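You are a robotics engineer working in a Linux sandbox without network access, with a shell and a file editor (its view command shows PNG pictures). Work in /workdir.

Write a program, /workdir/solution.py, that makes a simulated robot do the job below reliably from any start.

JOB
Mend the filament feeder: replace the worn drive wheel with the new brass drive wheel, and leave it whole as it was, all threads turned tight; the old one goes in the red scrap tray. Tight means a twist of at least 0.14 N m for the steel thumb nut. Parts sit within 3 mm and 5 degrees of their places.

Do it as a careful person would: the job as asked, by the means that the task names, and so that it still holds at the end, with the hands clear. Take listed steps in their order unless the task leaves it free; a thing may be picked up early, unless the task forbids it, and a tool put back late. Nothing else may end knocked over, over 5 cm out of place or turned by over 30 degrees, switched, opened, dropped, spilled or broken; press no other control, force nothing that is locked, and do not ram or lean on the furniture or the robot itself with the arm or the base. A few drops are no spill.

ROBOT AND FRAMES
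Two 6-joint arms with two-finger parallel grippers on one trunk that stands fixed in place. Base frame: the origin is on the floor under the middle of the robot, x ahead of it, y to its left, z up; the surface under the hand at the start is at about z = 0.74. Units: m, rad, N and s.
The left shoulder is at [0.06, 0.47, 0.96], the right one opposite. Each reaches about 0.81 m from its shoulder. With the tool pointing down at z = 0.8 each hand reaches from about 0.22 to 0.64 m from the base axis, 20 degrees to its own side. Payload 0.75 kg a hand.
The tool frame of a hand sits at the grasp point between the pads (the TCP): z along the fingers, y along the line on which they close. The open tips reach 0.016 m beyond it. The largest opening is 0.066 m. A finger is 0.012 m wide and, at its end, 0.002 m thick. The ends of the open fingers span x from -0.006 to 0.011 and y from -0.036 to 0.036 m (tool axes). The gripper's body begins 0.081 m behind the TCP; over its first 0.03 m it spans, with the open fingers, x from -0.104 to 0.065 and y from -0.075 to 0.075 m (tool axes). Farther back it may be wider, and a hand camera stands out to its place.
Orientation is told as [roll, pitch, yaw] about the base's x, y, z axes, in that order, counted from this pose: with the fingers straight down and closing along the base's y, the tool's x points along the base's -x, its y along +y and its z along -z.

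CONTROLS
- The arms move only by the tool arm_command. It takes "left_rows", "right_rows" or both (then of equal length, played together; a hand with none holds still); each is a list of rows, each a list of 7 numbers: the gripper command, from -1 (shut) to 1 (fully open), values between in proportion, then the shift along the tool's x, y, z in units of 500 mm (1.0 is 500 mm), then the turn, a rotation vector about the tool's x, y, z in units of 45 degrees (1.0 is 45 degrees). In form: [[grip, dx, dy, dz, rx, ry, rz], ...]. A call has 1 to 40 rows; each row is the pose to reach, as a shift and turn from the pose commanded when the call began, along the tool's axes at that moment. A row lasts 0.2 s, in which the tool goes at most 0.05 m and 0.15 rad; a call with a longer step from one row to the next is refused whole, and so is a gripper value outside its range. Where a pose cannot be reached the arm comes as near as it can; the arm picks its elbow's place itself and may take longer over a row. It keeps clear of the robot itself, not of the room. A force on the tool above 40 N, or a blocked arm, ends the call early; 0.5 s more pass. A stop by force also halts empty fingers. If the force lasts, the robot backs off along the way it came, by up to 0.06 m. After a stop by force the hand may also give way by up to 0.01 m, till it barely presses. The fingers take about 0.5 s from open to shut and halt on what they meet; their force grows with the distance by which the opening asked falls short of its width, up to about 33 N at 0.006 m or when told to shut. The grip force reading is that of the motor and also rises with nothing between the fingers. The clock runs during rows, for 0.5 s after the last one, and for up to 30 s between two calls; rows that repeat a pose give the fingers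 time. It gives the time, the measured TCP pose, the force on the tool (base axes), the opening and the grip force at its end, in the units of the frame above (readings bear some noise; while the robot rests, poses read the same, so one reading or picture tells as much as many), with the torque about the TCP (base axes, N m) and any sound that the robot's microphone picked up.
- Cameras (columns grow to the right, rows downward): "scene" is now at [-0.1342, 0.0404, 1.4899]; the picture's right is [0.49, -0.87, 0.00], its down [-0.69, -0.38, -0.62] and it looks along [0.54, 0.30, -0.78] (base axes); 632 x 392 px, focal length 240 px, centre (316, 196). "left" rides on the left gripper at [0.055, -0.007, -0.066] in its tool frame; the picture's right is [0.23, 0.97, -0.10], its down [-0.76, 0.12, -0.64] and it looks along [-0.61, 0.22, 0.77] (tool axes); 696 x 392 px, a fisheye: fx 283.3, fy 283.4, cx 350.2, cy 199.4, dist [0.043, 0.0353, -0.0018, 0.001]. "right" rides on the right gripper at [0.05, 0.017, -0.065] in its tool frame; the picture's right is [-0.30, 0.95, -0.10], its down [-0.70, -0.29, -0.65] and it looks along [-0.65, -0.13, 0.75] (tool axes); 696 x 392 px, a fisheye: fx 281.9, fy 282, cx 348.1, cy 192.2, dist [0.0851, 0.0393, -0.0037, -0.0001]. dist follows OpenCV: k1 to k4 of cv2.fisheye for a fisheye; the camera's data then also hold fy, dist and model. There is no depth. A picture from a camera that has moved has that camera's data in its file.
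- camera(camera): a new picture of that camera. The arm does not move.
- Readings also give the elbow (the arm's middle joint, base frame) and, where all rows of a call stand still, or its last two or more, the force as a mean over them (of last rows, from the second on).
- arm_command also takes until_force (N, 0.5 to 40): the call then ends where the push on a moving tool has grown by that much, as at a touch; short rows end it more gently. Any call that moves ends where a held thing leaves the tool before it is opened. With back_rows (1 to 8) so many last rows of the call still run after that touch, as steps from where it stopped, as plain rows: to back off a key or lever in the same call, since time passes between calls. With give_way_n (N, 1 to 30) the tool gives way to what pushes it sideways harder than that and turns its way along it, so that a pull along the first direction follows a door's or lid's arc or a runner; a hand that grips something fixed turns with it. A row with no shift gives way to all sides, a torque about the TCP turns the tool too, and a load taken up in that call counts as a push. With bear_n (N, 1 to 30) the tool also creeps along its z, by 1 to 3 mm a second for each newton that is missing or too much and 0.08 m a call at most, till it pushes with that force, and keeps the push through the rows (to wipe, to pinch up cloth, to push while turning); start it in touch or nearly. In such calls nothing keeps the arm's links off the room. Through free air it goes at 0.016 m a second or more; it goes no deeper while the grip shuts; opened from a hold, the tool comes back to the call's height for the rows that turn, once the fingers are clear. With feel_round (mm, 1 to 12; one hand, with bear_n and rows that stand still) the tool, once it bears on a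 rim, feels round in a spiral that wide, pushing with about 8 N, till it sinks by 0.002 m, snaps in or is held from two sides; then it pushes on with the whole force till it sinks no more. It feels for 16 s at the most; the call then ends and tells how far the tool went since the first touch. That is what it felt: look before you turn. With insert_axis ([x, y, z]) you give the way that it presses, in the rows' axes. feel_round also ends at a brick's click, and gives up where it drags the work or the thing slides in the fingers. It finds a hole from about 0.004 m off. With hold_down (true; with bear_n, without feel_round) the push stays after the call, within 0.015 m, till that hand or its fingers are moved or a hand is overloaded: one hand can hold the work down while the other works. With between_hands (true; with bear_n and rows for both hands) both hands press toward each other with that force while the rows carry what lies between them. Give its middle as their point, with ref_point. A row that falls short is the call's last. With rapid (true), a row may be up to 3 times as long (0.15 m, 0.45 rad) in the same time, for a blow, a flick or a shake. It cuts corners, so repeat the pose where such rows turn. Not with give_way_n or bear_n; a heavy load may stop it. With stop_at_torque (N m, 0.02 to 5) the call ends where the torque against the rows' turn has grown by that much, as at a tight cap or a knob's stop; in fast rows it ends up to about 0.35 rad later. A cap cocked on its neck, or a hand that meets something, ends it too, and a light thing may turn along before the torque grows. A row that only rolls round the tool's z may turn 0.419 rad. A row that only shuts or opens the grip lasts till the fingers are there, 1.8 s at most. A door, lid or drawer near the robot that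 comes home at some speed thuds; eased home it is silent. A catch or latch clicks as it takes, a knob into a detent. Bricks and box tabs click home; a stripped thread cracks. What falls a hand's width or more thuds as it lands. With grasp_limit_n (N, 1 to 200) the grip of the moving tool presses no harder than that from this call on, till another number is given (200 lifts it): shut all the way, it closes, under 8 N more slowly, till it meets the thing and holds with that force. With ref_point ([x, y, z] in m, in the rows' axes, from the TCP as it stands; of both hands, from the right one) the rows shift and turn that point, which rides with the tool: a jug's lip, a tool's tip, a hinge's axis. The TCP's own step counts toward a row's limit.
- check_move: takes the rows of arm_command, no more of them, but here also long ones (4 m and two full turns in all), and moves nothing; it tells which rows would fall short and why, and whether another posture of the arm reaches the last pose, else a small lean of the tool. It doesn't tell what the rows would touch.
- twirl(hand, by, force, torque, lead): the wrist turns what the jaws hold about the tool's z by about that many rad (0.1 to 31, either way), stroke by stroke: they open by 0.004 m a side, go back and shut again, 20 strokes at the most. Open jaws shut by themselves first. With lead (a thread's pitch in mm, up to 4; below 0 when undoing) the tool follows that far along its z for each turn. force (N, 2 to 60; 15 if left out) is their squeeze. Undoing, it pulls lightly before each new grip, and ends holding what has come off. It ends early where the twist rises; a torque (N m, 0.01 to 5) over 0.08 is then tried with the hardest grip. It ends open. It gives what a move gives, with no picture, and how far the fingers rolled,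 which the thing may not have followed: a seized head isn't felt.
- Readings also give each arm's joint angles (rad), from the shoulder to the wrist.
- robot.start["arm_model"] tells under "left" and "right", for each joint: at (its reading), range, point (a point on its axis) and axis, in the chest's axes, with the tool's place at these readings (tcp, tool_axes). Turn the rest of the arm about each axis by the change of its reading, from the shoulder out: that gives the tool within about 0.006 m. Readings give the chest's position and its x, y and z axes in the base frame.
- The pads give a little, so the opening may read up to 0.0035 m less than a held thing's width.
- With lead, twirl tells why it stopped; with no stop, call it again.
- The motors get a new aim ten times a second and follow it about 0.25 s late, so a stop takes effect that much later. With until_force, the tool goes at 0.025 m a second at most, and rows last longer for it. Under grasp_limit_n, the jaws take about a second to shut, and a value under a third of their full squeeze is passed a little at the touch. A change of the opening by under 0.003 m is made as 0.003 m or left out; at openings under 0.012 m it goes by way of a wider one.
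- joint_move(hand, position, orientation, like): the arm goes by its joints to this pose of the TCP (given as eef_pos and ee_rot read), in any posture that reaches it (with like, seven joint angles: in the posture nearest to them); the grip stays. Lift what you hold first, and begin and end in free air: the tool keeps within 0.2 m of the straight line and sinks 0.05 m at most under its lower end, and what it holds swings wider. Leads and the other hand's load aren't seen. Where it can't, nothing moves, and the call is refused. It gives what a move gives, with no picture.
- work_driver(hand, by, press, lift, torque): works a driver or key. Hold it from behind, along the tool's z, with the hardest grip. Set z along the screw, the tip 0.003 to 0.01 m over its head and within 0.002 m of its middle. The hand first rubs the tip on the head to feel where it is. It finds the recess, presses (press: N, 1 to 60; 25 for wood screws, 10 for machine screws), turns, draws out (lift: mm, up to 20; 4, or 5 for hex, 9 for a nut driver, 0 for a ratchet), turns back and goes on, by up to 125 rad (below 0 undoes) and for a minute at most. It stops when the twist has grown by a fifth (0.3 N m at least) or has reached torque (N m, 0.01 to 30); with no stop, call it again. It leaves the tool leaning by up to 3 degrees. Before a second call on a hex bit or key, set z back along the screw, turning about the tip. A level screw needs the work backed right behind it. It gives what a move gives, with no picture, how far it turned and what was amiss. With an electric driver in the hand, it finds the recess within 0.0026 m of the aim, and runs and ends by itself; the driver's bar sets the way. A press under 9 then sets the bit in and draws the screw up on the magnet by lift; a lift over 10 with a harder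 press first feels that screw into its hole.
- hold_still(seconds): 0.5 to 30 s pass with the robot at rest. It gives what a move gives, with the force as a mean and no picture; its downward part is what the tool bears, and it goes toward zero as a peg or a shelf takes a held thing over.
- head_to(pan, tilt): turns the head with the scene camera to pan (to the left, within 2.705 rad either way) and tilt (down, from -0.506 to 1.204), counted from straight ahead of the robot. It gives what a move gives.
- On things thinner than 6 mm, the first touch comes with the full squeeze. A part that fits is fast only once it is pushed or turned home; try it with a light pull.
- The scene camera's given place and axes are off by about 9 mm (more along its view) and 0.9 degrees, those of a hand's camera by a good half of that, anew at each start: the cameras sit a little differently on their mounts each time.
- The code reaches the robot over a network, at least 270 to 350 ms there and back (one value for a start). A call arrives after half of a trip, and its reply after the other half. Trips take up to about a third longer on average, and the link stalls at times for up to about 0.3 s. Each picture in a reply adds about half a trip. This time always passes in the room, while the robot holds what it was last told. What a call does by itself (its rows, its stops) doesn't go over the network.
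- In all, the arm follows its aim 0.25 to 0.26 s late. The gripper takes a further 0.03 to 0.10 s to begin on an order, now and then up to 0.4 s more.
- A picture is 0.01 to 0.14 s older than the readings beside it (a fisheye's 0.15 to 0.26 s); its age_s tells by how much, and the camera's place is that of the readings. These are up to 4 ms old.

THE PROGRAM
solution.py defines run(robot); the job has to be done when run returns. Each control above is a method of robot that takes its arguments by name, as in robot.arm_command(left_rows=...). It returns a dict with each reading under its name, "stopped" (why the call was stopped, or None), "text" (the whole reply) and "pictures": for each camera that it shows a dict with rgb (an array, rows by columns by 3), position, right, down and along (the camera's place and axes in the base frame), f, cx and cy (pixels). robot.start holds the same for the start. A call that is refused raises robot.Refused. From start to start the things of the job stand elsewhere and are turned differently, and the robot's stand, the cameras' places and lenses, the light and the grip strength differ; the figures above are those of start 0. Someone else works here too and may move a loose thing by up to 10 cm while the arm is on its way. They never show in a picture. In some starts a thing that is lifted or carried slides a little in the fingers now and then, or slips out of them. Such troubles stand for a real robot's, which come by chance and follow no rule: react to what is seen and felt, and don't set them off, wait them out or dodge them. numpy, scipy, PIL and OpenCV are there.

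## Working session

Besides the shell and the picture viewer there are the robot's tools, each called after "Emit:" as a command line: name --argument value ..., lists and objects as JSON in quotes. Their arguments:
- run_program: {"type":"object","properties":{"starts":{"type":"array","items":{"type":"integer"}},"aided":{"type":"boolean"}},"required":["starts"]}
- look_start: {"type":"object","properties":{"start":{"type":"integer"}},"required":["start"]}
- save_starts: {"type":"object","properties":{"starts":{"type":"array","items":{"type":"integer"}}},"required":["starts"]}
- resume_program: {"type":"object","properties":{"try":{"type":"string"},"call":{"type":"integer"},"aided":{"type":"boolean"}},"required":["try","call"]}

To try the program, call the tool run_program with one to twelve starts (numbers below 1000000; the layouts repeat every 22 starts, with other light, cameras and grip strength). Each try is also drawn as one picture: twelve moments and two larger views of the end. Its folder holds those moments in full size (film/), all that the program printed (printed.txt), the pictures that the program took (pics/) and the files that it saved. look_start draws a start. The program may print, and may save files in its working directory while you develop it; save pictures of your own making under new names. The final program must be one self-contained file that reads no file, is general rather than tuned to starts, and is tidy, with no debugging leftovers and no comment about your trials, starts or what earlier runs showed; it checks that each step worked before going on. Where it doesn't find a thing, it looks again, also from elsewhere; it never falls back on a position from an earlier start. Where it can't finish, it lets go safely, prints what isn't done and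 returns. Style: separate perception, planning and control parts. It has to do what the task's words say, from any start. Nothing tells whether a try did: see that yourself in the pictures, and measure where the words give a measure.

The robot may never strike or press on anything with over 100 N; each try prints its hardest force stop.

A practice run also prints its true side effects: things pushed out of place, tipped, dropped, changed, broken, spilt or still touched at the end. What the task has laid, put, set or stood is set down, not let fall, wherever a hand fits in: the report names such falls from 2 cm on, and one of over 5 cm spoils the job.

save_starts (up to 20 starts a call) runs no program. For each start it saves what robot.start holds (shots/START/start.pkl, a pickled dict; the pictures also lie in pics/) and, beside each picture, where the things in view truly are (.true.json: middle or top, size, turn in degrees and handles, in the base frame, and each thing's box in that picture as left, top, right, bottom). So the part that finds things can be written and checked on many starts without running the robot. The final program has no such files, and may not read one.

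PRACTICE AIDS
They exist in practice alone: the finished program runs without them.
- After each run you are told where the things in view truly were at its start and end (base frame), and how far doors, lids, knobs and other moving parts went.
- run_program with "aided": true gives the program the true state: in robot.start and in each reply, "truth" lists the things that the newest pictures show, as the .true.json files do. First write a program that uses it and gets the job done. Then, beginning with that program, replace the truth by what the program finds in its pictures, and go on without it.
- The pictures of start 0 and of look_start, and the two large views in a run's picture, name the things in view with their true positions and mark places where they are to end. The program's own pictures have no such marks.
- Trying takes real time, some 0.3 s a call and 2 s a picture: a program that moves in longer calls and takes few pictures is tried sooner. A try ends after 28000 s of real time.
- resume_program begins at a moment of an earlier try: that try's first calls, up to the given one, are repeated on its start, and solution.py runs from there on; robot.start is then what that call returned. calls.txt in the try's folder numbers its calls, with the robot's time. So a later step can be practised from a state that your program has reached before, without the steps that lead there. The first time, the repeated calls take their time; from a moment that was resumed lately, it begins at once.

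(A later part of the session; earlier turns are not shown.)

```bash
cd /workdir && cat src/20_vision.py src/30_finders.py
```

```text
# ======================================================================================
# Perception: fitting solid models to the edges of a picture.
# ======================================================================================

class Picture:
    """One picture with its lens."""

    def __init__(self, shot):
        self.rgb = cv2.GaussianBlur(np.asarray(shot["rgb"], np.float32), (0, 0), 0.6)
        self.focal = np.array([shot["f"], shot.get("fy", shot["f"])])
        self.centre = np.array([shot["cx"], shot["cy"]])
        self.bend = np.array(shot["dist"], float) if shot.get("model") == "fisheye" else None
        axes = Rotation.from_matrix(np.array([shot["right"], shot["down"], shot["along"]]).T).as_matrix()
        self.told_pose = pose_of(1000 * np.array(shot["position"], float), axes)
        self.size = np.array(self.rgb.shape[1::-1])

    def _bent(self, angle):
        if self.bend is None:
            return np.tan(np.minimum(angle, 1.5))
        k, a2 = self.bend, np.minimum(angle, 1.5) ** 2
        return angle * (1 + a2 * (k[0] + a2 * (k[1] + a2 * (k[2] + a2 * k[3]))))

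    def project(self, points):
        side = np.hypot(points[..., 0], points[..., 1]) + 1e-9
        scale = self._bent(np.arctan2(side, points[..., 2])) / side
        return points[..., :2] * scale[..., None] * self.focal + self.centre

    def rays(self, pixels):
        flat = (np.asarray(pixels, float) - self.centre) / self.focal
        radius = np.linalg.norm(flat, axis=-1, keepdims=True) + 1e-9
        table = np.linspace(0, 1.45, 600)
        angle = np.interp(radius, self._bent(table), table)
        return np.concatenate([flat / radius * np.sin(angle), np.cos(angle)], -1)

    def shows(self, pixels, margin=4):
        inside = ((pixels >= margin) & (pixels <= self.size - 1 - margin)).all(-1)
        return inside & (self.rays(pixels)[..., 2] > 0.45)

    def colours(self, pixels):
        pixels = np.asarray(pixels, np.float32)
        grid = pixels.reshape(len(pixels), -1, 2)
        out = cv2.remap(self.rgb, grid, None, cv2.INTER_CUBIC, borderMode=cv2.BORDER_REPLICATE)
        return np.maximum(out, 0).reshape(pixels.shape[:-1] + (3,))


def tints(rgb):
    """Measures that are high on each of the materials that colour or darkness tells apart."""
    r, g, b = np.moveaxis(np.log(rgb + 12.0), -1, 0)
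    warm, dark = (r + g) / 2 - b, -(r + g + b) / 3
    return {"blue": b - r, "red": r - g, "yellow": warm, "brass": warm, "dark": dark, "hole": dark,
            "finger": -np.maximum(np.maximum(r, g), b)}


class Body:
    """Solids with their pose in the camera's frame."""

    def __init__(self, solids, pose):
        self.solids, self.pose = solids, pose


def first_hits(bodies, rays):
    """Range and material of what each ray from the camera meets first."""
    ranges = np.full(len(rays), np.inf)
    materials = np.full(len(rays), "", dtype="U8")
    for body in bodies:
        eye, local = inverse(body.pose)[:3, 3], rays @ body.pose[:3, :3]
        for solid in body.solids:
            reach = solid.ranges(eye, local)
            nearer = reach < ranges - 1e-3
            ranges[nearer], materials[nearer] = reach[nearer], solid.material
    return ranges, materials


class Outline:
    """Points on the visible outline of a body, and the edges that the picture has across it."""

    STEP = 0.5

    def __init__(self, picture, body, others=(), spacing=4.0):
        self.picture = picture
        eye = inverse(body.pose)[:3, 3]
        starts, ends, middles, self.source = [], [], [], []
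        for index, solid in enumerate(body.solids):
            if solid.traced:
                edges = solid.silhouette(eye)
                starts.append(solid.corners[edges[:, 0]])
                ends.append(solid.corners[edges[:, 1]])
                middles.append(np.tile(solid.middle, (len(edges), 1)))
                self.source.append(np.c_[np.full(len(edges), index), edges])
        starts, ends, middles = np.vstack(starts), np.vstack(ends), np.vstack(middles)

        def pixels_of(points):
            return picture.project(transform(body.pose, points))

        lengths = np.minimum(np.linalg.norm(pixels_of(ends) - pixels_of(starts), axis=1), 600)
        total = np.r_[0, np.cumsum(lengths)]
        marks = np.arange(spacing / 2, total[-1], spacing)
        edge = np.searchsorted(total, marks) - 1
        share = ((marks - total[edge]) / lengths[edge])[:, None]
        points = starts[edge] + share * (ends - starts)[edge]
        pixels = pixels_of(points)
        along = unit(pixels_of(points + 0.05 * unit(ends - starts)[edge]) - pixels)
        normals = np.c_[along[:, 1], -along[:, 0]]
        inward = pixels_of(points + 0.05 * unit(middles[edge] - points)) - pixels
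        normals *= -np.sign((normals * inward).sum(1))[:, None]

        bodies = [body, *others]
        seen = transform(body.pose, points)
        depth = np.linalg.norm(seen, axis=1)
        own = np.array([solid.material for solid in body.solids], dtype="U8")[np.vstack(self.source)[edge, 0]]
        hits = [first_hits(bodies, picture.rays(pixels + k * normals)) for k in (-2.0, 0.3, 3.0)]
        keep = picture.shows(pixels) & (seen[:, 2] > 0) & (hits[1][0] > depth - 1.0) & (hits[2][0] > depth - 4.0)
        keep &= (hits[0][1] == own) & (hits[1][1] != own) & (hits[2][1] == hits[1][1])
        self.source = np.c_[np.vstack(self.source)[edge], share][keep]
        self.points, self.pixels, self.normals = points[keep], pixels[keep], normals[keep]
        self.inner, self.outer = own[keep], hits[2][1][keep]

    def __len__(self):
        return len(self.points)

    def search(self, reach):
        """Rates every place within reach (pixels) across the outline as the edge looked for."""
        side = int(round(2.0 / self.STEP))
        count = int(np.ceil(reach / self.STEP)) + side
        across = np.arange(-count, count + 1) * self.STEP
        along = np.c_[-self.normals[:, 1], self.normals[:, 0]]
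        line = self.pixels[:, None] + across[:, None] * self.normals[:, None]
        rgb = np.mean([self.picture.colours(line + k * along[:, None]) for k in (-1.0, 0.0, 1.0)], 0)
        slope = np.linalg.norm(rgb[:, 2:] - rgb[:, :-2], axis=2)[:, side - 1:1 - side]
        before, after = tints(rgb[:, :-2 * side]), tints(rgb[:, 2 * side:])
        known, change = np.zeros(len(self), bool), np.zeros_like(slope)
        for name in before:
            for materials, sign in ((self.inner, 1), (self.outer, -1)):
                rows = (materials == name) & ~known
                change[rows] = sign * (before[name] - after[name])[rows]
                known |= rows
        level = rgb[:, side:-side].mean(2) + 30
        rating = np.clip((slope / level - 0.04) / 0.12, 0, 1)
        rating *= np.where(known[:, None], np.clip((change - 0.08) / 0.25, 0, 1), 0.5)
        left, mid, right = slope[:, :-2], slope[:, 1:-1], slope[:, 2:]
        peak = (mid > left) & (mid >= right)
        fine = np.where(peak, (left - right) / (2 * np.minimum(left + right - 2 * mid, -1e-6)), 0)
        self.offsets = across[side + 1:-side - 1] + fine * self.STEP
        self.ratings = np.where(peak, rating[:, 1:-1], 0)
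        return self

    def best_shift(self, reach):
        """The shift of the whole outline, within reach, that lays most of it on rated edges."""
        smooth = cv2.GaussianBlur(self.ratings.astype(np.float32), (13, 1), 2.5)
        steps = np.arange(-reach, reach + 0.1, 1.0)
        shifts = np.array([(x, y) for x in steps for y in steps if np.hypot(x, y) <= reach])
        columns = np.round(shifts @ self.normals.T / self.STEP).astype(int) + smooth.shape[1] // 2
        votes = smooth[np.arange(len(self)), np.clip(columns, 0, smooth.shape[1] - 1)].sum(1)
        return shifts[np.argmax(votes * (1 - 0.2 * (shifts ** 2).sum(1) / reach ** 2))]

    def matches(self, expected, spread):
        """For each point, the edge near where it is expected, and a weight for it."""
        weights = self.ratings * np.exp(-0.5 * ((self.offsets - expected[:, None]) / spread) ** 2)
        rows, best = np.arange(len(self)), weights.argmax(1)
        return self.offsets[rows, best], weights[rows, best]


class Fit:
    """A pose fitted in the camera's frame, its covariance, and the share of the outline that was found.

    Where the camera's own pose is known, placed is the same pose in the base frame.
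    """

    def __init__(self, pose, support=0.0, count=0, covariance=None):
        self.pose, self.support, self.count, self.placed = pose, support, count, None
        self.covariance = np.eye(6) * 1e4 if covariance is None else covariance


def belief(shift, turn, axes=None):
    """Information matrix for standard deviations of shift and turn along the given axes."""
    axes = np.eye(3) if axes is None else axes
    matrix = np.zeros((6, 6))
    matrix[:3, :3] = axes @ np.diag(np.broadcast_to(shift, 3) ** -2.0) @ axes.T
    matrix[3:, 3:] = axes @ np.diag(np.broadcast_to(turn, 3) ** -2.0) @ axes.T
    return matrix


def fit_pose(picture, body, others, prior, reach, pivot=(0, 0, 0), spacing=4.0):
    """Moves a body so that its outline lies on the picture's edges.

    The body's pose is the first guess, right to within reach (pixels); prior is the information
    that the guess carries about the pivot (a point of the body) and the axes.
    """
    guess = body.pose
    body = Body(body.solids, guess)
    anchor = transform(guess, pivot)
    stages = [(reach, [4.0, 3.0, 2.5]), (6, [2.5, 2.0, 1.5]), (4, [1.5, 1.0, 0.8, 0.8])]
    for stage, (span, spreads) in enumerate(stages):
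        outline = Outline(picture, body, others, spacing)
        if len(outline) < 8:
            return Fit(guess)
        outline.search(span + (6 if stage == 0 else 0))
        expected = np.zeros(len(outline))
        if stage == 0 and reach > 3:
            expected = outline.normals @ outline.best_shift(reach)
        for spread in spreads:
            for _ in range(2):
                found, weights = outline.matches(expected, spread)
                seen, centre = transform(body.pose, outline.points), transform(body.pose, pivot)
                pixels = picture.project(seen)
                slope = np.stack([((picture.project(seen + 0.01 * e) - pixels) * outline.normals).sum(1) / 0.01
                                  for e in np.eye(3)], 1)
                rows = np.hstack([slope, np.cross(seen - centre, slope)])
                error = found - ((pixels - outline.pixels) * outline.normals).sum(1)
                weights = weights * spacing / (4.0 * max(spread, 1.0) ** 2)
                drift = np.r_[centre - anchor, rotation_vector(body.pose[:3, :3] @ guess[:3, :3].T)]
                information = rows.T @ (rows * weights[:, None]) + prior
                step = np.linalg.solve(information, rows.T @ (weights * error) - prior @ drift)
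                body.pose = shifted(turned(body.pose, step[3:], centre), step[:3])
                expected = found - error + rows @ step
    found, weights = outline.matches(expected, 1.5)
    hit = (np.abs(found - expected) < 1.2) & (weights > 0.1)
    return Fit(body.pose, float(hit.mean()), int(hit.sum()), np.linalg.inv(information))


# ======================================================================================
# Perception: finding things by their colours.
# ======================================================================================

class Grid:
    """Square cells on the table around a point."""

    def __init__(self, middle, half, cell):
        xs, ys = (np.arange(-h, h + 0.1, cell) + m for m, h in zip(middle, np.broadcast_to(half, 2)))
        self.cell, self.places = cell, np.stack(np.meshgrid(xs, ys, indexing="ij"), -1)

    def points(self, z):
        return np.concatenate([self.places, np.full(self.places.shape[:2] + (1,), z)], -1)

    def holds(self, points):
        return ((points[..., :2] >= self.places[0, 0]) & (points[..., :2] <= self.places[-1, -1])).all(-1)


WORK_AREA = Grid((520, 50), (300, 650), 4.0)


def patches(mask, closing=3):
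    """The connected patches of a mask, each as its cells (row, column), the largest first."""
    disc = cv2.getStructuringElement(cv2.MORPH_ELLIPSE, (closing, closing))
    count, labels, stats, _ = cv2.connectedComponentsWithStats(
        cv2.morphologyEx(mask.astype(np.uint8), cv2.MORPH_CLOSE, disc))
    order = 1 + np.argsort(-stats[1:, cv2.CC_STAT_AREA])[:40]
    return [np.argwhere(labels == label) for label in order if stats[label, cv2.CC_STAT_AREA] >= 6]


def floors_for(material):
    """The floors against which a part of a material stands out."""
    alike = {"brass": "yellow", "worn": "dark", "red": "tray"}.get(material)
    return [floor for floor in ("table", "tray", "dark", "blue", "yellow") if floor != alike]


class View(Picture):
    """A picture with the pose that it was taken from, over a table of known height.

    Screens are the known things, as pairs of solids and pose, that may hide the table.
    """

    COARSE = 4

    def __init__(self, shot, pose, table, screens=()):
        super().__init__(shot)
        self.pose, self.table = self.told_pose if pose is None else pose, table
        self.screens = [self.body(*screen) for screen in screens]

    def body(self, solids, pose):
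        return Body(solids, inverse(self.pose) @ pose)

    def pixels_of(self, points):
        return self.project(transform(inverse(self.pose), points))

    def ground(self, pixels, height=0.0):
        """Where the rays of pixels come down to a height above the table."""
        rays, eye = self.rays(pixels) @ self.pose[:3, :3].T, self.pose[:3, 3]
        return eye + rays * (self.table + height - eye[2]) / np.minimum(rays[..., 2:], -1e-3)

    def sample(self, mask, points):
        pixels = self.pixels_of(points)
        column, row = np.moveaxis(np.clip(np.round(pixels).astype(int), 0, self.size - 1), -1, 0)
        return mask[row, column] & ((pixels >= 0) & (pixels <= self.size - 1)).all(-1)

    def fit(self, solids, pose, shift, turn, reach, pivot=(0, 0, 0), axes=None, screens=None):
        """Fits solids from a pose that is right to within shift and turn along the given axes."""
        axes = self.pose[:3, :3].T @ (np.eye(3) if axes is None else axes)
        screens = self.screens if screens is None else [self.body(*screen) for screen in screens]
        fit = fit_pose(self, self.body(solids, pose), screens, belief(shift, turn, axes), reach, pivot)
        fit.placed = self.pose @ fit.pose
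        return fit

    def overlap(self, solids, pose):
        """How well a part at this pose, as far as it would show, coincides with the patch of its colour there."""
        material = solids[0].material
        corners = self.pixels_of(transform(pose, np.vstack([solid.corners for solid in solids])))
        rim = 0.3 * np.ptp(corners, axis=0).min()
        pixels = np.stack(np.meshgrid(*np.linspace(corners.min(0) - rim, corners.max(0) + rim, 32).T), -1)
        pixels = pixels[self.shows(pixels)]
        ranges, materials = first_hits([self.body(solids, pose)], self.rays(pixels))
        shown = (materials == material) & (ranges < first_hits(self.screens, self.rays(pixels))[0])
        cells = tuple(np.round(pixels).astype(int).T[::-1])
        coloured = self.masks[material][cells]
        beside = (materials == "") & np.isin(self.backdrop[0][cells], floors_for(material))
        return (shown & coloured).sum() / max((shown | beside & coloured).sum(), 30)

    @cached_property
    def backdrop(self):
        """For each pixel, the material of the known thing that it looks at, and how high over the table."""
        pixels = np.stack(np.meshgrid(*[np.arange(1.5, n + 2, self.COARSE) for n in self.size]), -1)
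        rays = self.rays(pixels)
        ranges, materials = (hits.reshape(rays.shape[:2]) for hits in first_hits(self.screens, rays.reshape(-1, 3)))
        heights = np.where(materials == "", 0.0, self.pose[2, 3] + ranges * (rays @ self.pose[2, :3]) - self.table)
        materials[(materials == "") & self.shows(pixels, 0) & WORK_AREA.holds(self.ground(pixels))] = "table"
        cells = np.ix_(*[np.arange(n) // self.COARSE for n in self.size[::-1]])
        return materials[cells], heights[cells]

    @cached_property
    def unscreened(self):
        return self.backdrop[0] == "table"

    @cached_property
    def masks(self):
        """For each material, the pixels that differ from the wood around them as it does."""
        r, g, b = np.moveaxis(np.log(cv2.GaussianBlur(self.rgb, (0, 0), 0.7) + 12.0), -1, 0)
        shades = np.stack([r - g, (r + g) / 2 - b, (r + g + b) / 3], -1)
        coarse, usable = (image[2::self.COARSE, 2::self.COARSE] for image in (shades, self.unscreened))
        usable = usable & (coarse[..., 2] > 4.1) & (coarse[..., 0] < 0.6) & (coarse[..., 1] < 1.0)
        wood = typical = np.median(coarse[usable], 0) if usable.any() else np.zeros(3, np.float32)
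        for _ in range(3):
            weight = (usable & (np.abs(coarse - wood) < (0.1, 0.1, 0.6)).all(-1)).astype(np.float32)
            wood = ((cv2.GaussianBlur(coarse * weight[..., None], (0, 0), 9) + 0.002 * typical)
                    / (cv2.GaussianBlur(weight, (0, 0), 9) + 0.002)[..., None])
        red, warm, light = np.moveaxis(shades - cv2.resize(wood, tuple(self.size.tolist())), -1, 0)
        pale = (warm < -0.11) & (warm > -0.75) & (light > -0.8) & (red < 0.3)
        return {"red": red > 0.55, "yellow": (warm > 0.5) & (red < 0.55), "blue": warm < -0.75,
                "brass": (warm > 0.24) & (red < 0.55), "steel": pale, "white": pale,
                "worn": (light < -0.45) & (np.abs(warm + 0.25) < 0.45) & (red < 0.55), "paper": pale & (light > 0),
                "wood": (np.abs(red) < 0.1) & (np.abs(warm) < 0.14) & (light > -0.5)}


def find_feeder(view, scale):
    """A rough pose of the whole feeder, right but for half a turn, or None."""
    def marks(material, z, *places):
        quarter = np.array([(u, v, z) for u, v in places], float)
        return material, scale * np.vstack([quarter * (a, b, 1) for a in (1, -1) for b in (1, -1)])

    signs = [marks("red", 114, (6, 6)), marks("yellow", 101, (20, 17), (28, 4), (32, 15)),
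             marks("blue", 52, (20, 29), (50, 27), (57, 18))]
    counters = [marks("yellow", 101, (15, 38), (52, 28), (70, 0)), marks("red", 114, (20, 20))]
    seeds = np.argwhere(view.masks["red"])[:, ::-1]
    seeds = view.ground(seeds[::len(seeds) // 1500 + 1], 114 * scale) - 114 * scale * UP
    seeds, headings, scores = seeds[WORK_AREA.holds(seeds)], np.arange(0, np.pi, np.pi / 36), []
    if not len(seeds):
        return None
    for heading in headings:
        shares = [view.sample(view.masks[material], seeds[:, None] + points @ rotation(heading * UP).T).mean(1)
                  for material, points in signs + counters]
        scores.append(sum(shares[:len(signs)]) - sum(shares[len(signs):]))
    if np.max(scores) < 1.7:
        return None
    turns, places = np.nonzero(scores > np.max(scores) - 0.12)
    heading = np.angle(-np.exp(2j * headings[turns]).sum()) / 2 - np.pi / 2
    return pose_of(seeds[places].mean(0), rotation(heading * UP))


def rectangle_of(places, z):
    """The smallest rectangle round some places: its pose, long side first, and its size."""
    corners = cv2.boxPoints(cv2.minAreaRect(places.astype(np.float32)))
    sides = sorted(np.diff(corners[:3], axis=0), key=np.linalg.norm, reverse=True)
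    return pose_of([*corners.mean(0), z], rotation(heading_of(sides[0]) * UP)), np.linalg.norm(sides, axis=1)


def find_tray(view):
    """The scrap tray, if all of it is in view: what is red both at the table and at its rim."""
    red = view.masks["red"]
    footprint = view.sample(red, WORK_AREA.points(view.table + 3)) & view.sample(red, WORK_AREA.points(view.table + 20))
    for cells in patches(footprint, 5)[:1]:
        pose, size = rectangle_of(WORK_AREA.places[tuple(cells.T)], view.table)
        if 80 < size[0] < 150 and 55 < size[1] < 115 and len(cells) * WORK_AREA.cell ** 2 > 0.8 * size.prod():
            return Tray(pose, size)
    return None


def is_red_around(view, point):
    """Whether a point lies well inside the tray, as far as the fingers leave it in sight."""
    ring = point + 20 * np.array([direction(heading) for heading in HEADINGS])
    shown = view.sample(view.backdrop[0] != "finger", ring)
    log('  red', shown.sum(), view.sample(view.masks["red"], ring)[shown].sum())  #dev
    return view.sample(view.masks["red"], ring)[shown].sum() > max(0.6 * shown.sum(), 4)


def find_leaflet(view):
    """The space that the leaflet takes up behind its front edge, as solids and pose, or None."""
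    paper = view.sample(view.masks["paper"], WORK_AREA.points(view.table))
    for cells in patches(paper, 7)[:3]:
        places = WORK_AREA.places[tuple(cells.T)]
        front = places[np.unique(cells[:, 1], return_index=True)[1]]
        lines = []
        for heading in np.arange(-0.7, 0.7, 0.01):
            depths = front @ direction(heading)[:2]
            votes = np.exp(-0.5 * ((depths[:, None] - depths) / 3.0) ** 2).sum(1)
            lines.append((votes.max(), heading, depths[votes.argmax()]))
        votes, heading, depth = max(lines)
        if votes * WORK_AREA.cell > 80:
            pose = pose_of(depth * direction(heading) + view.table * UP, rotation(heading * UP))
            behind, along = ((places - pose[:2, 3]) @ pose[:2, :2]).T
            return leaflet_solids(along[behind < 70].min(), along[behind < 70].max()), pose
    return None


def spot_parts(view, kind, scale):
    """Rough places, as poses on a floor, where there is a patch of about this kind's colour and size."""
    materials, heights = view.backdrop
    on_floor = np.isin(materials, floors_for(kind.material))
    places = []
    for cells in patches(view.masks[kind.material] & on_floor, 3 if view.bend is None else 7):
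        floors = heights[tuple(cells.T)][on_floor[tuple(cells.T)]]
        for floor in {floors.min().round(), floors.max().round()}:
            pixel, height = cells.mean(0)[::-1], floor + scale * kind.height / 2
            corner, right, down = view.ground(pixel + [(0, 0), (1, 0), (0, 1)], height)
            sight = unit(corner - view.pose[:3, 3])
            shadow = kind.widths[0] * (np.pi * kind.radius / 2 + kind.height * np.hypot(*sight[:2]) / -sight[2])
            if 0.3 < len(cells) * np.linalg.norm(np.cross(right - corner, down - corner)) / (scale ** 2 * shadow) < 2.6:
                pose = rectangle_of(view.ground(cells[:, ::-1], height)[:, :2], view.table + floor)[0]
                places.append(pose_of(np.r_[corner[:2], view.table + floor]) if kind.is_round else pose)
    return places


def rests_at(place, kind, scale):
    """The poses in which a part may lie at a place."""
    return [place @ pose_of(axes=rotation(heading * UP)) @ kind.resting(tilt, scale)
            for tilt in kind.tilts for heading in (HEADINGS[::3] if 0 < tilt < np.pi else [0.0])]


def find_part(view, kind, scale, places, expected=None):
    """The pose of a part in a close view, at rest at one of the places or about as expected, or None."""
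    solids, middle, best = scaled(kind.solids, scale), scale * kind.height / 2 * UP, (1.05, None)
    guesses = [rest for place in places for rest in rests_at(place, kind, scale)]
    for guess in guesses + ([] if expected is None else [expected]):
        spin = 0.003 if kind.spins_freely(tilt_of(guess)) else 0.3
        fit = view.fit(solids, guess, (10, 10, 0.5), (0.003, 0.003, spin), 16, middle)
        coloured = view.overlap(solids, fit.placed)
        score = fit.support + coloured + 0.15 * (guess is expected)
        cand(kind, guess, fit, coloured, guess is expected)  #dev
        if score > best[0] and fit.support > 0.25 and fit.count >= 10:
            best = (score, fit.placed)
    cand(kind)  #dev
    return best[1]


def free_room(view):
    """For each cell of the work area, how far it is from anything but bare table."""
    bare = view.sample(view.masks["wood"] & view.unscreened, WORK_AREA.points(view.table))
    bare = np.pad(cv2.medianBlur(bare.astype(np.uint8), 3), 1)
    return cv2.distanceTransform(bare, cv2.DIST_L2, 5)[1:-1, 1:-1] * WORK_AREA.cell
```

```bash
cd /workdir && cat src/40_calibration.py src/50_bench.py
```

```text
# ======================================================================================
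# Perception: where the hand's camera sits, and where the feeder stands.
# ======================================================================================

class Sighting:
    """A pose fitted in the camera's frame, with the weights for comparing it to a prediction."""

    def __init__(self, fit, pivot, shift, turn, **notes):
        self.pose, self.pivot = fit.pose, np.array(pivot, float)
        covariance = 2 * fit.covariance + np.diag([shift ** 2] * 3 + [turn ** 2] * 3)
        self.weights = np.linalg.cholesky(np.linalg.inv(covariance)).T
        self.__dict__.update(notes)

    def misfit(self, pose):
        return self.weights @ np.r_[transform(pose, self.pivot) - transform(self.pose, self.pivot),
                                    rotation_vector(pose[:3, :3] @ self.pose[:3, :3].T)]


class Mount:
    """The pose of a hand's camera in the tool frame, found from the fingers that it sees."""

    def __init__(self, start, hand):
        axes = Rotation.from_euler("xyz", start[hand + "_ee_rot"]).as_matrix() @ TOOL_DOWN
        tool = pose_of(1000 * np.array(start[hand + "_eef_pos"]), axes)
        self.told = inverse(tool) @ Picture(start["pictures"][hand]).told_pose
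        self.change, self.sightings = np.zeros(6), []

    @property
    def pose(self):
        return self.changed(self.change)

    def see_fingers(self, picture, gap):
        fits = [fit_pose(picture, Body(finger_solids(gap), shifted(inverse(self.told), (0, 0, depth))), [],
                         belief(8.0, 0.006), 50) for depth in range(-20, 21, 5)]
        best = max(fits, key=lambda fit: fit.support * (fit.count > 40))
        if best.support > 0.7:
            self.sightings.append(Sighting(best, (0, 0, 0), 0.4, 0.02))
            self.change = least_squares(self.misfit, self.change).x

    def changed(self, change):
        return self.told @ pose_of(change[:3], rotation(change[3:] / 1000))

    def misfit(self, change):
        fingers = inverse(self.changed(change))
        return np.concatenate([change / (5, 5, 10, 6, 6, 6)] + [seen.misfit(fingers) for seen in self.sightings])


class Site:
    """The feeder's pose and scale, found together with the errors of an arm and of its camera's mount."""

    PIVOT = np.array([0.0, 0.0, 70.0])
    BIAS_SPREAD = np.array([15, 15, 15, 60, 60, 60.0])

    def __init__(self, pose):
        self.pose, self.scale, self.sightings = pose, USUAL_SCALE, {}

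    def add(self, fit, arm, mount, fixed):
        """Takes in a view of the feeder. If the feeder is held fixed, only the arm learns from it."""
        sightings = self.sightings.setdefault(arm.hand, [])
        sightings.append(Sighting(fit, self.scale * self.PIVOT, 0.35, 0.003, scale=self.scale, joints=arm.joints))
        before = np.r_[100 * self.scale, self.pose[:3, 3], 100 * heading_of(self.pose[:3, 0])]
        as_read = arm.chain.forward(sightings[0].joints)[0][:3, 3]

        def misfit(state):
            site, bias, offset, change = np.split(state, [5, 11, 14])
            tools = [shifted(arm.chain.forward(seen.joints + bias / 1000)[0], offset) for seen in sightings]
            errors = [(site - before) / 0.02 if fixed else [(site[0] - 100 * USUAL_SCALE) / 5],
                      bias / self.BIAS_SPREAD, (tools[0][:3, 3] - as_read) / 5, mount.misfit(change)]
            feeder, camera = pose_of(site[1:4], rotation(site[4] / 100 * UP)), mount.changed(change)
            for seen, tool in zip(sightings, tools):
                expected = inverse(tool @ camera) @ feeder
                expected[:3, 3] *= 100 * seen.scale / site[0]
                errors.append(seen.misfit(expected))
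            return np.concatenate(errors)

        state = np.r_[before, 1000 * arm.bias, arm.offset, mount.change]
        state = least_squares(misfit, state, loss="soft_l1", f_scale=2.0, x_scale="jac", max_nfev=12).x
        site, bias, arm.offset, mount.change = np.split(state, [5, 11, 14])
        arm.bias = bias / 1000
        if not fixed:
            self.scale, self.pose = site[0] / 100, pose_of(site[1:4], rotation(site[4] / 100 * UP))
        log('  site', arm.hand, 'k %.3f' % self.scale, site[1:].round(1), 'b', bias.round(), 'M', mount.change.round(1), 'res', misfit(state)[-6:].round(1), 'sup %.2f' % fit.support)  #dev


# ======================================================================================
# Planning: what is where, what an arm reaches, how a hand takes a part and gets to it.
# ======================================================================================

class Part:
    """A part with its seat on the feeder. Its place is "feeder", "loose", "hand" or "lost".

    On the feeder it stands by its rise above its seat. Else its pose is where it lies or last lay.
    """

    def __init__(self, kind, pin, height, place="feeder"):
        self.kind, self.seat, self.place = kind, np.array([pin, 0.0, height]), place
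        self.rise, self.pose = 0.0, None

    @property
    def tilt(self):
        tilt = 0.0 if self.pose is None else tilt_of(self.pose)
        return min(self.kind.tilts, key=lambda rest: abs(rest - tilt))


class Bench:
    """What is known of the things on the table."""

    def __init__(self):
        self.site = self.tray = self.leaflet = self.room = None
        self.knob, self.cover, self.gear = Part(KNOB, 0, 102), Part(COVER, 0, 93), Part(GEAR, 0, 76)
        self.nuts = [Part(NUT, -STUD, 101), Part(NUT, STUD, 101)]
        self.worn, self.new = Part(WORN_WHEEL, 0, 54), Part(NEW_WHEEL, 0, 54, "lost")
        self.parts = [self.knob, *self.nuts, self.cover, self.gear, self.worn, self.new]
        self.taken_spots = []

    @property
    def scale(self):
        return self.site.scale if self.site else USUAL_SCALE

    @property
    def table(self):
        return self.site.pose[2, 3] if self.site else USUAL_TABLE

    def solids_of(self, part):
        return scaled(part.kind.solids, self.scale)

    def seat_of(self, part):
        return self.site.pose @ pose_of(self.scale * part.seat)

    def loose_parts(self, without=None):
        return [part for part in self.parts if part.place == "loose" and part is not without]

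    def feeder_solids(self, without=None):
        solids = scaled(FRAME, self.scale)
        for part in self.parts:
            if part.place == "feeder" and part is not without:
                solids += scaled(part.kind.solids, self.scale, part.seat + part.rise / self.scale * UP,
                                 traced=part.seat[2] >= self.cover.seat[2])
        return solids

    def things(self, without=None):
        """Everything on the table, as pairs of solids and pose."""
        things = [(self.solids_of(part), part.pose) for part in self.loose_parts(without)]
        things += [(self.feeder_solids(without), self.site.pose)] if self.site else []
        things += [(self.tray.solids, self.tray.pose)] if self.tray else []
        return things + ([self.leaflet] if self.leaflet else [])

    def free_spots(self, part, near):
        """Places on the bare table with room for the part and the fingers, the nearest first."""
        places = WORK_AREA.points(self.table)[::4, ::4][self.room[::4, ::4] > part.kind.radius + 38]
        others = [(other.pose[:3, 3], other.kind.radius) for other in self.loose_parts(part)]
        others += [(self.tray.pose[:3, 3], 55)] if self.tray else []
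        for middle, radius in others + self.taken_spots:
            places = places[np.linalg.norm((places - middle)[:, :2], axis=1) > radius + part.kind.radius + 40]
        return places[np.argsort(np.linalg.norm((places - near)[:, :2], axis=1))]


class Room:
    """Tells how much room a hand has among things, beyond a margin that grows away from its fingertips."""

    def __init__(self, things, table, points):
        self.things, self.table, self.points = things, table, points
        self.margins = 1.0 + np.minimum(0.07 * np.maximum(FINGERTIP - points[:, 2], 0), 7.0)

    def at(self, tool):
        """The room to the things, and the room to the table."""
        points, least = transform(tool, self.points), 40.0
        for solids, pose in self.things:
            local = transform(inverse(pose), points)
            for solid in solids:
                near = ((local - solid.middle) ** 2).sum(1) < (solid.radius + least + 8) ** 2
                if near.any():
                    least = min(least, (solid.distances(local[near]) - self.margins[near]).min())
        return least, (points[:, 2] - self.table - self.margins).min()


class Chain:
    """The kinematics of one arm."""

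    def __init__(self, start, hand):
        model = start["arm_model"][hand]
        chest = pose_of(1000 * np.array(start["chest position"]), np.array(start["chest axes"]).T)
        self.used = [i for i, axis in enumerate(model["axis"]) if np.linalg.norm(axis) > 0.5]
        self.zero = np.array(model["at"])[self.used]
        self.limits = np.array(model["range"])[self.used]
        self.points = transform(chest, 1000 * np.array(model["point"])[self.used])
        self.axes = unit(np.array(model["axis"])[self.used] @ chest[:3, :3].T)
        self.tool = chest @ pose_of(1000 * np.array(model["tcp"]),
                                    Rotation.from_matrix(np.array(model["tool_axes"]).T).as_matrix())
        self.shoulder = self.points[1]
        self.span = np.linalg.norm(self.points[2] - self.shoulder) + np.linalg.norm(self.points[4] - self.points[2])
        self.wrist = transform(inverse(self.tool), self.points[4])
        self.roll_sense = np.sign(self.axes[5] @ self.tool[:3, 2])

    def forward(self, joints):
        """The tool's pose and its Jacobian."""
        turn, shift, axes, points = np.eye(3), np.zeros(3), [], []
        for axis, point, angle in zip(self.axes, self.points, joints - self.zero):
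            axes.append(turn @ axis)
            points.append(turn @ point + shift)
            turn = turn @ rotation(axis * angle)
            shift = points[-1] - turn @ point
        pose = pose_of(shift, turn) @ self.tool
        return pose, np.vstack([np.cross(axes, pose[:3, 3] - np.array(points)).T, np.array(axes).T])

    def rough(self, pose):
        """Joint angles not far from a pose, with the elbow up and the wrist not turned over."""
        bearing = heading_of(transform(pose, self.wrist) - self.shoulder)
        twist = wrapped(heading_of(pose[:3, 1]) - np.pi / 2 - bearing)
        return np.array([bearing * np.sign(self.axes[0, 2]), 0.4, 1.1, 0.0, 1.6, -twist * self.roll_sense])

    def solve(self, pose, joints):
        """The joint angles, in the posture of the given ones, that come nearest to the pose."""
        scale = np.array([1, 1, 1, 200, 200, 200.0])
        for _ in range(40):
            now, jacobian = self.forward(joints)
            rows, error = jacobian * scale[:, None], pose_gap(now, pose) * scale
            step = np.linalg.solve(rows.T @ rows + 4.0 * np.eye(6), rows.T @ error)
            joints = np.clip(joints + step * min(1, 0.3 / max(np.abs(step).max(), 1e-9)), *self.limits.T)
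            if np.abs(step).max() < 1e-5:
                break
        return joints


PAD = np.array([1.5, 0.0, FINGERTIP - 4])
PITCHES = (0.0, 0.05, -0.05, 0.1, -0.1, 0.15, -0.15, 0.22, -0.22, 0.3, -0.3, 0.4, -0.4, 0.5, -0.5, 0.6, -0.6, 0.7, -0.7)
HEADINGS = np.arange(-12, 12) * np.pi / 12


def tool_axes(heading, pitch=0.0):
    """The fingers close level, across the heading, and point down and by the pitch ahead."""
    return rotation(heading * UP) @ rotation((0, -pitch, 0)) @ TOOL_DOWN


def leaned_into_reach(arm, pose, pivot, spare=0.0):
    """The pose, leaned about a point toward the shoulder as far as the arm needs to reach it."""
    axis = unit(np.cross(UP, arm.shoulder - pivot))
    for lean in np.arange(0, 1.0, 0.005):
        if arm.slack(turned(pose, lean * axis, pivot)) >= spare:
            return turned(pose, lean * axis, pivot)
    return None


def viewpoint(arm, target, heading, back, height):
    """A pose of the tool above a target and back from it, leaned as far as need be, or None."""
    pose = pose_of(target - back * direction(heading) + height * UP, tool_axes(heading))
    pose = leaned_into_reach(arm, pose, target, 4.0)
    return pose if pose is not None and arm.reaches(pose) else None


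def holds_for(kind, scale, tilt=0.0, pitches=PITCHES):
    """The ways to hold a part that rests at a tilt, each as the part's pose in the tool frame."""
    rest, holds = kind.resting(tilt, scale), []
    waist, hem = (kind.waist, kind.hem) if tilt < 0.1 else (7.0, 1.0)
    for pitch in pitches:
        for roll in (0.0,) if kind.spins_freely(tilt) and -pitch in pitches else (0.0, np.pi):
            axes, pad = tool_axes(0.0, pitch) @ rotation(roll * UP), transform(rest, scale * waist * UP)
            pad[2] = max(pad[2], scale * hem + max(-axes[2] @ ((x, 0, FINGERTIP) - PAD) for x in (-2, 8)))
            holds.append(inverse(pose_of(pad - axes @ PAD, axes)) @ rest)
    return holds


def opening_for(kind, scale):
    return min(WIDEST, scale * max(kind.widths) + 12)


class Grasp:
    """A pose of the tool, the part's pose in the tool frame, and how awkward that is."""

    def __init__(self, tool, hold, cost):
        self.tool, self.hold, self.cost = tool, hold, cost


def best_grasp(arm, room, pose, holds, spins, lift):
    """The easiest of the holds on a part at a pose, spun about the vertical and lifted from there, or None.

    An upright hand is best, but so is a bent elbow: stretched out, the arm is less precise.
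    """
    options, best = [], None
    for hold in holds:
        for spin in spins:
            tool = turned(pose @ inverse(hold), spin * UP, pose[:3, 3])
            slack, roll = min(arm.slack(tool), arm.slack(raised(tool, lift))), abs(arm.chain.rough(tool)[5])
            cost = 25 * angle_between(tool[:3, 2], -UP) + 0.5 * roll ** 2 + 0.005 * max(0.0, 45 - slack) ** 2
            if slack >= 0 and roll < 2.8:
                options.append(Grasp(tool, hold, cost))
    for grasp in sorted(options, key=lambda option: option.cost):
        if best and grasp.cost >= best.cost:
            break
        beside, below = room.at(raised(grasp.tool, 3))
        if beside >= -0.3 and below >= -2.0:
            beside = min([beside] + [room.at(raised(grasp.tool, height))[0] for height in (lift / 2, lift)])
            grasp.cost += 0.08 * max(0.0, 10 - beside) ** 2
            if beside >= -0.3 and (best is None or grasp.cost < best.cost) and arm.reaches(grasp.tool):
                best = grasp
    return best


class Swing:
    """How a hand turns a nut: it swings about the vertical through the nut's middle, by a span either way."""

    GRIP = np.array([0.0, 0.0, FINGERTIP - 5])

    def __init__(self, middle, heading, pitch):
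        self.middle, self.heading, self.pitch = middle, heading, pitch
        self.span = 0.9 if pitch else 2.7

    def at(self, angle, rise=0.0):
        axes = tool_axes(self.heading + angle, self.pitch)
        return pose_of(self.middle + rise * UP - axes @ self.GRIP, axes)


def best_swing(arm, room, middle):
    """A roll of the upright hand where the arm reaches well, else a short swing of the leaning hand."""
    for pitch in (0.0, 0.15, 0.22, 0.3, 0.38, 0.46, 0.54):
        swing = Swing(middle, heading_of(middle - arm.shoulder), pitch)
        poses = [swing.at(angle, 5.0) for angle in np.linspace(-swing.span, swing.span, 7)]
        if all(arm.slack(pose) > 17 and room.at(pose)[0] > 0 for pose in poses):
            return swing
    return None


def joint_leg(arm, first, last):
    """Joint angles, one set to a row, for a move that starts and ends gently."""
    reach = np.linalg.norm(arm.pose_at(first)[:3, 3] - arm.pose_at(last)[:3, 3])
    count = int(max(reach / 26, np.abs(last - first).max() / 0.085, np.sqrt(reach) / 3)) + 1
    return [first + (last - first) * np.sin(np.pi / 2 * (row + 1) / count) ** 2 for row in range(count)]


def route(arm, room, goal):
    """The lowest way to a pose that keeps clear of things, as joint angles."""
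    start, last = arm.pose, arm.joints_for(goal)
    ends = [(end[:3, 3], np.array(room.at(end)) - 1.5) for end in (start, goal)]

    def spare_at(pose):
        wanted = np.min([least + 0.4 * np.linalg.norm(pose[:3, 3] - end) for end, least in ends] + [(14, 30)], 0)
        return (room.at(pose) - wanted).min()

    best, low = (-np.inf, None), min(start[2, 3], goal[2, 3])
    for level in np.arange(low, room.table + 300, 20.0).tolist() or [low]:
        stops = [arm.joints]
        for end in (start, goal):
            if level > end[2, 3] + 3:
                top = raised(end, level - end[2, 3])
                leaned = leaned_into_reach(arm, top, transform(top, PAD))
                stops.append(arm.joints_for(top if leaned is None else leaned))
        path = [joints for first, second in zip(stops, stops[1:] + [last]) for joints in joint_leg(arm, first, second)]
        spare = min(spare_at(arm.pose_at(joints)) for joints in path)
        if spare > best[0] + 1:
            best = (spare, path)
        if spare >= 0:
            return path
    return best[1]
```

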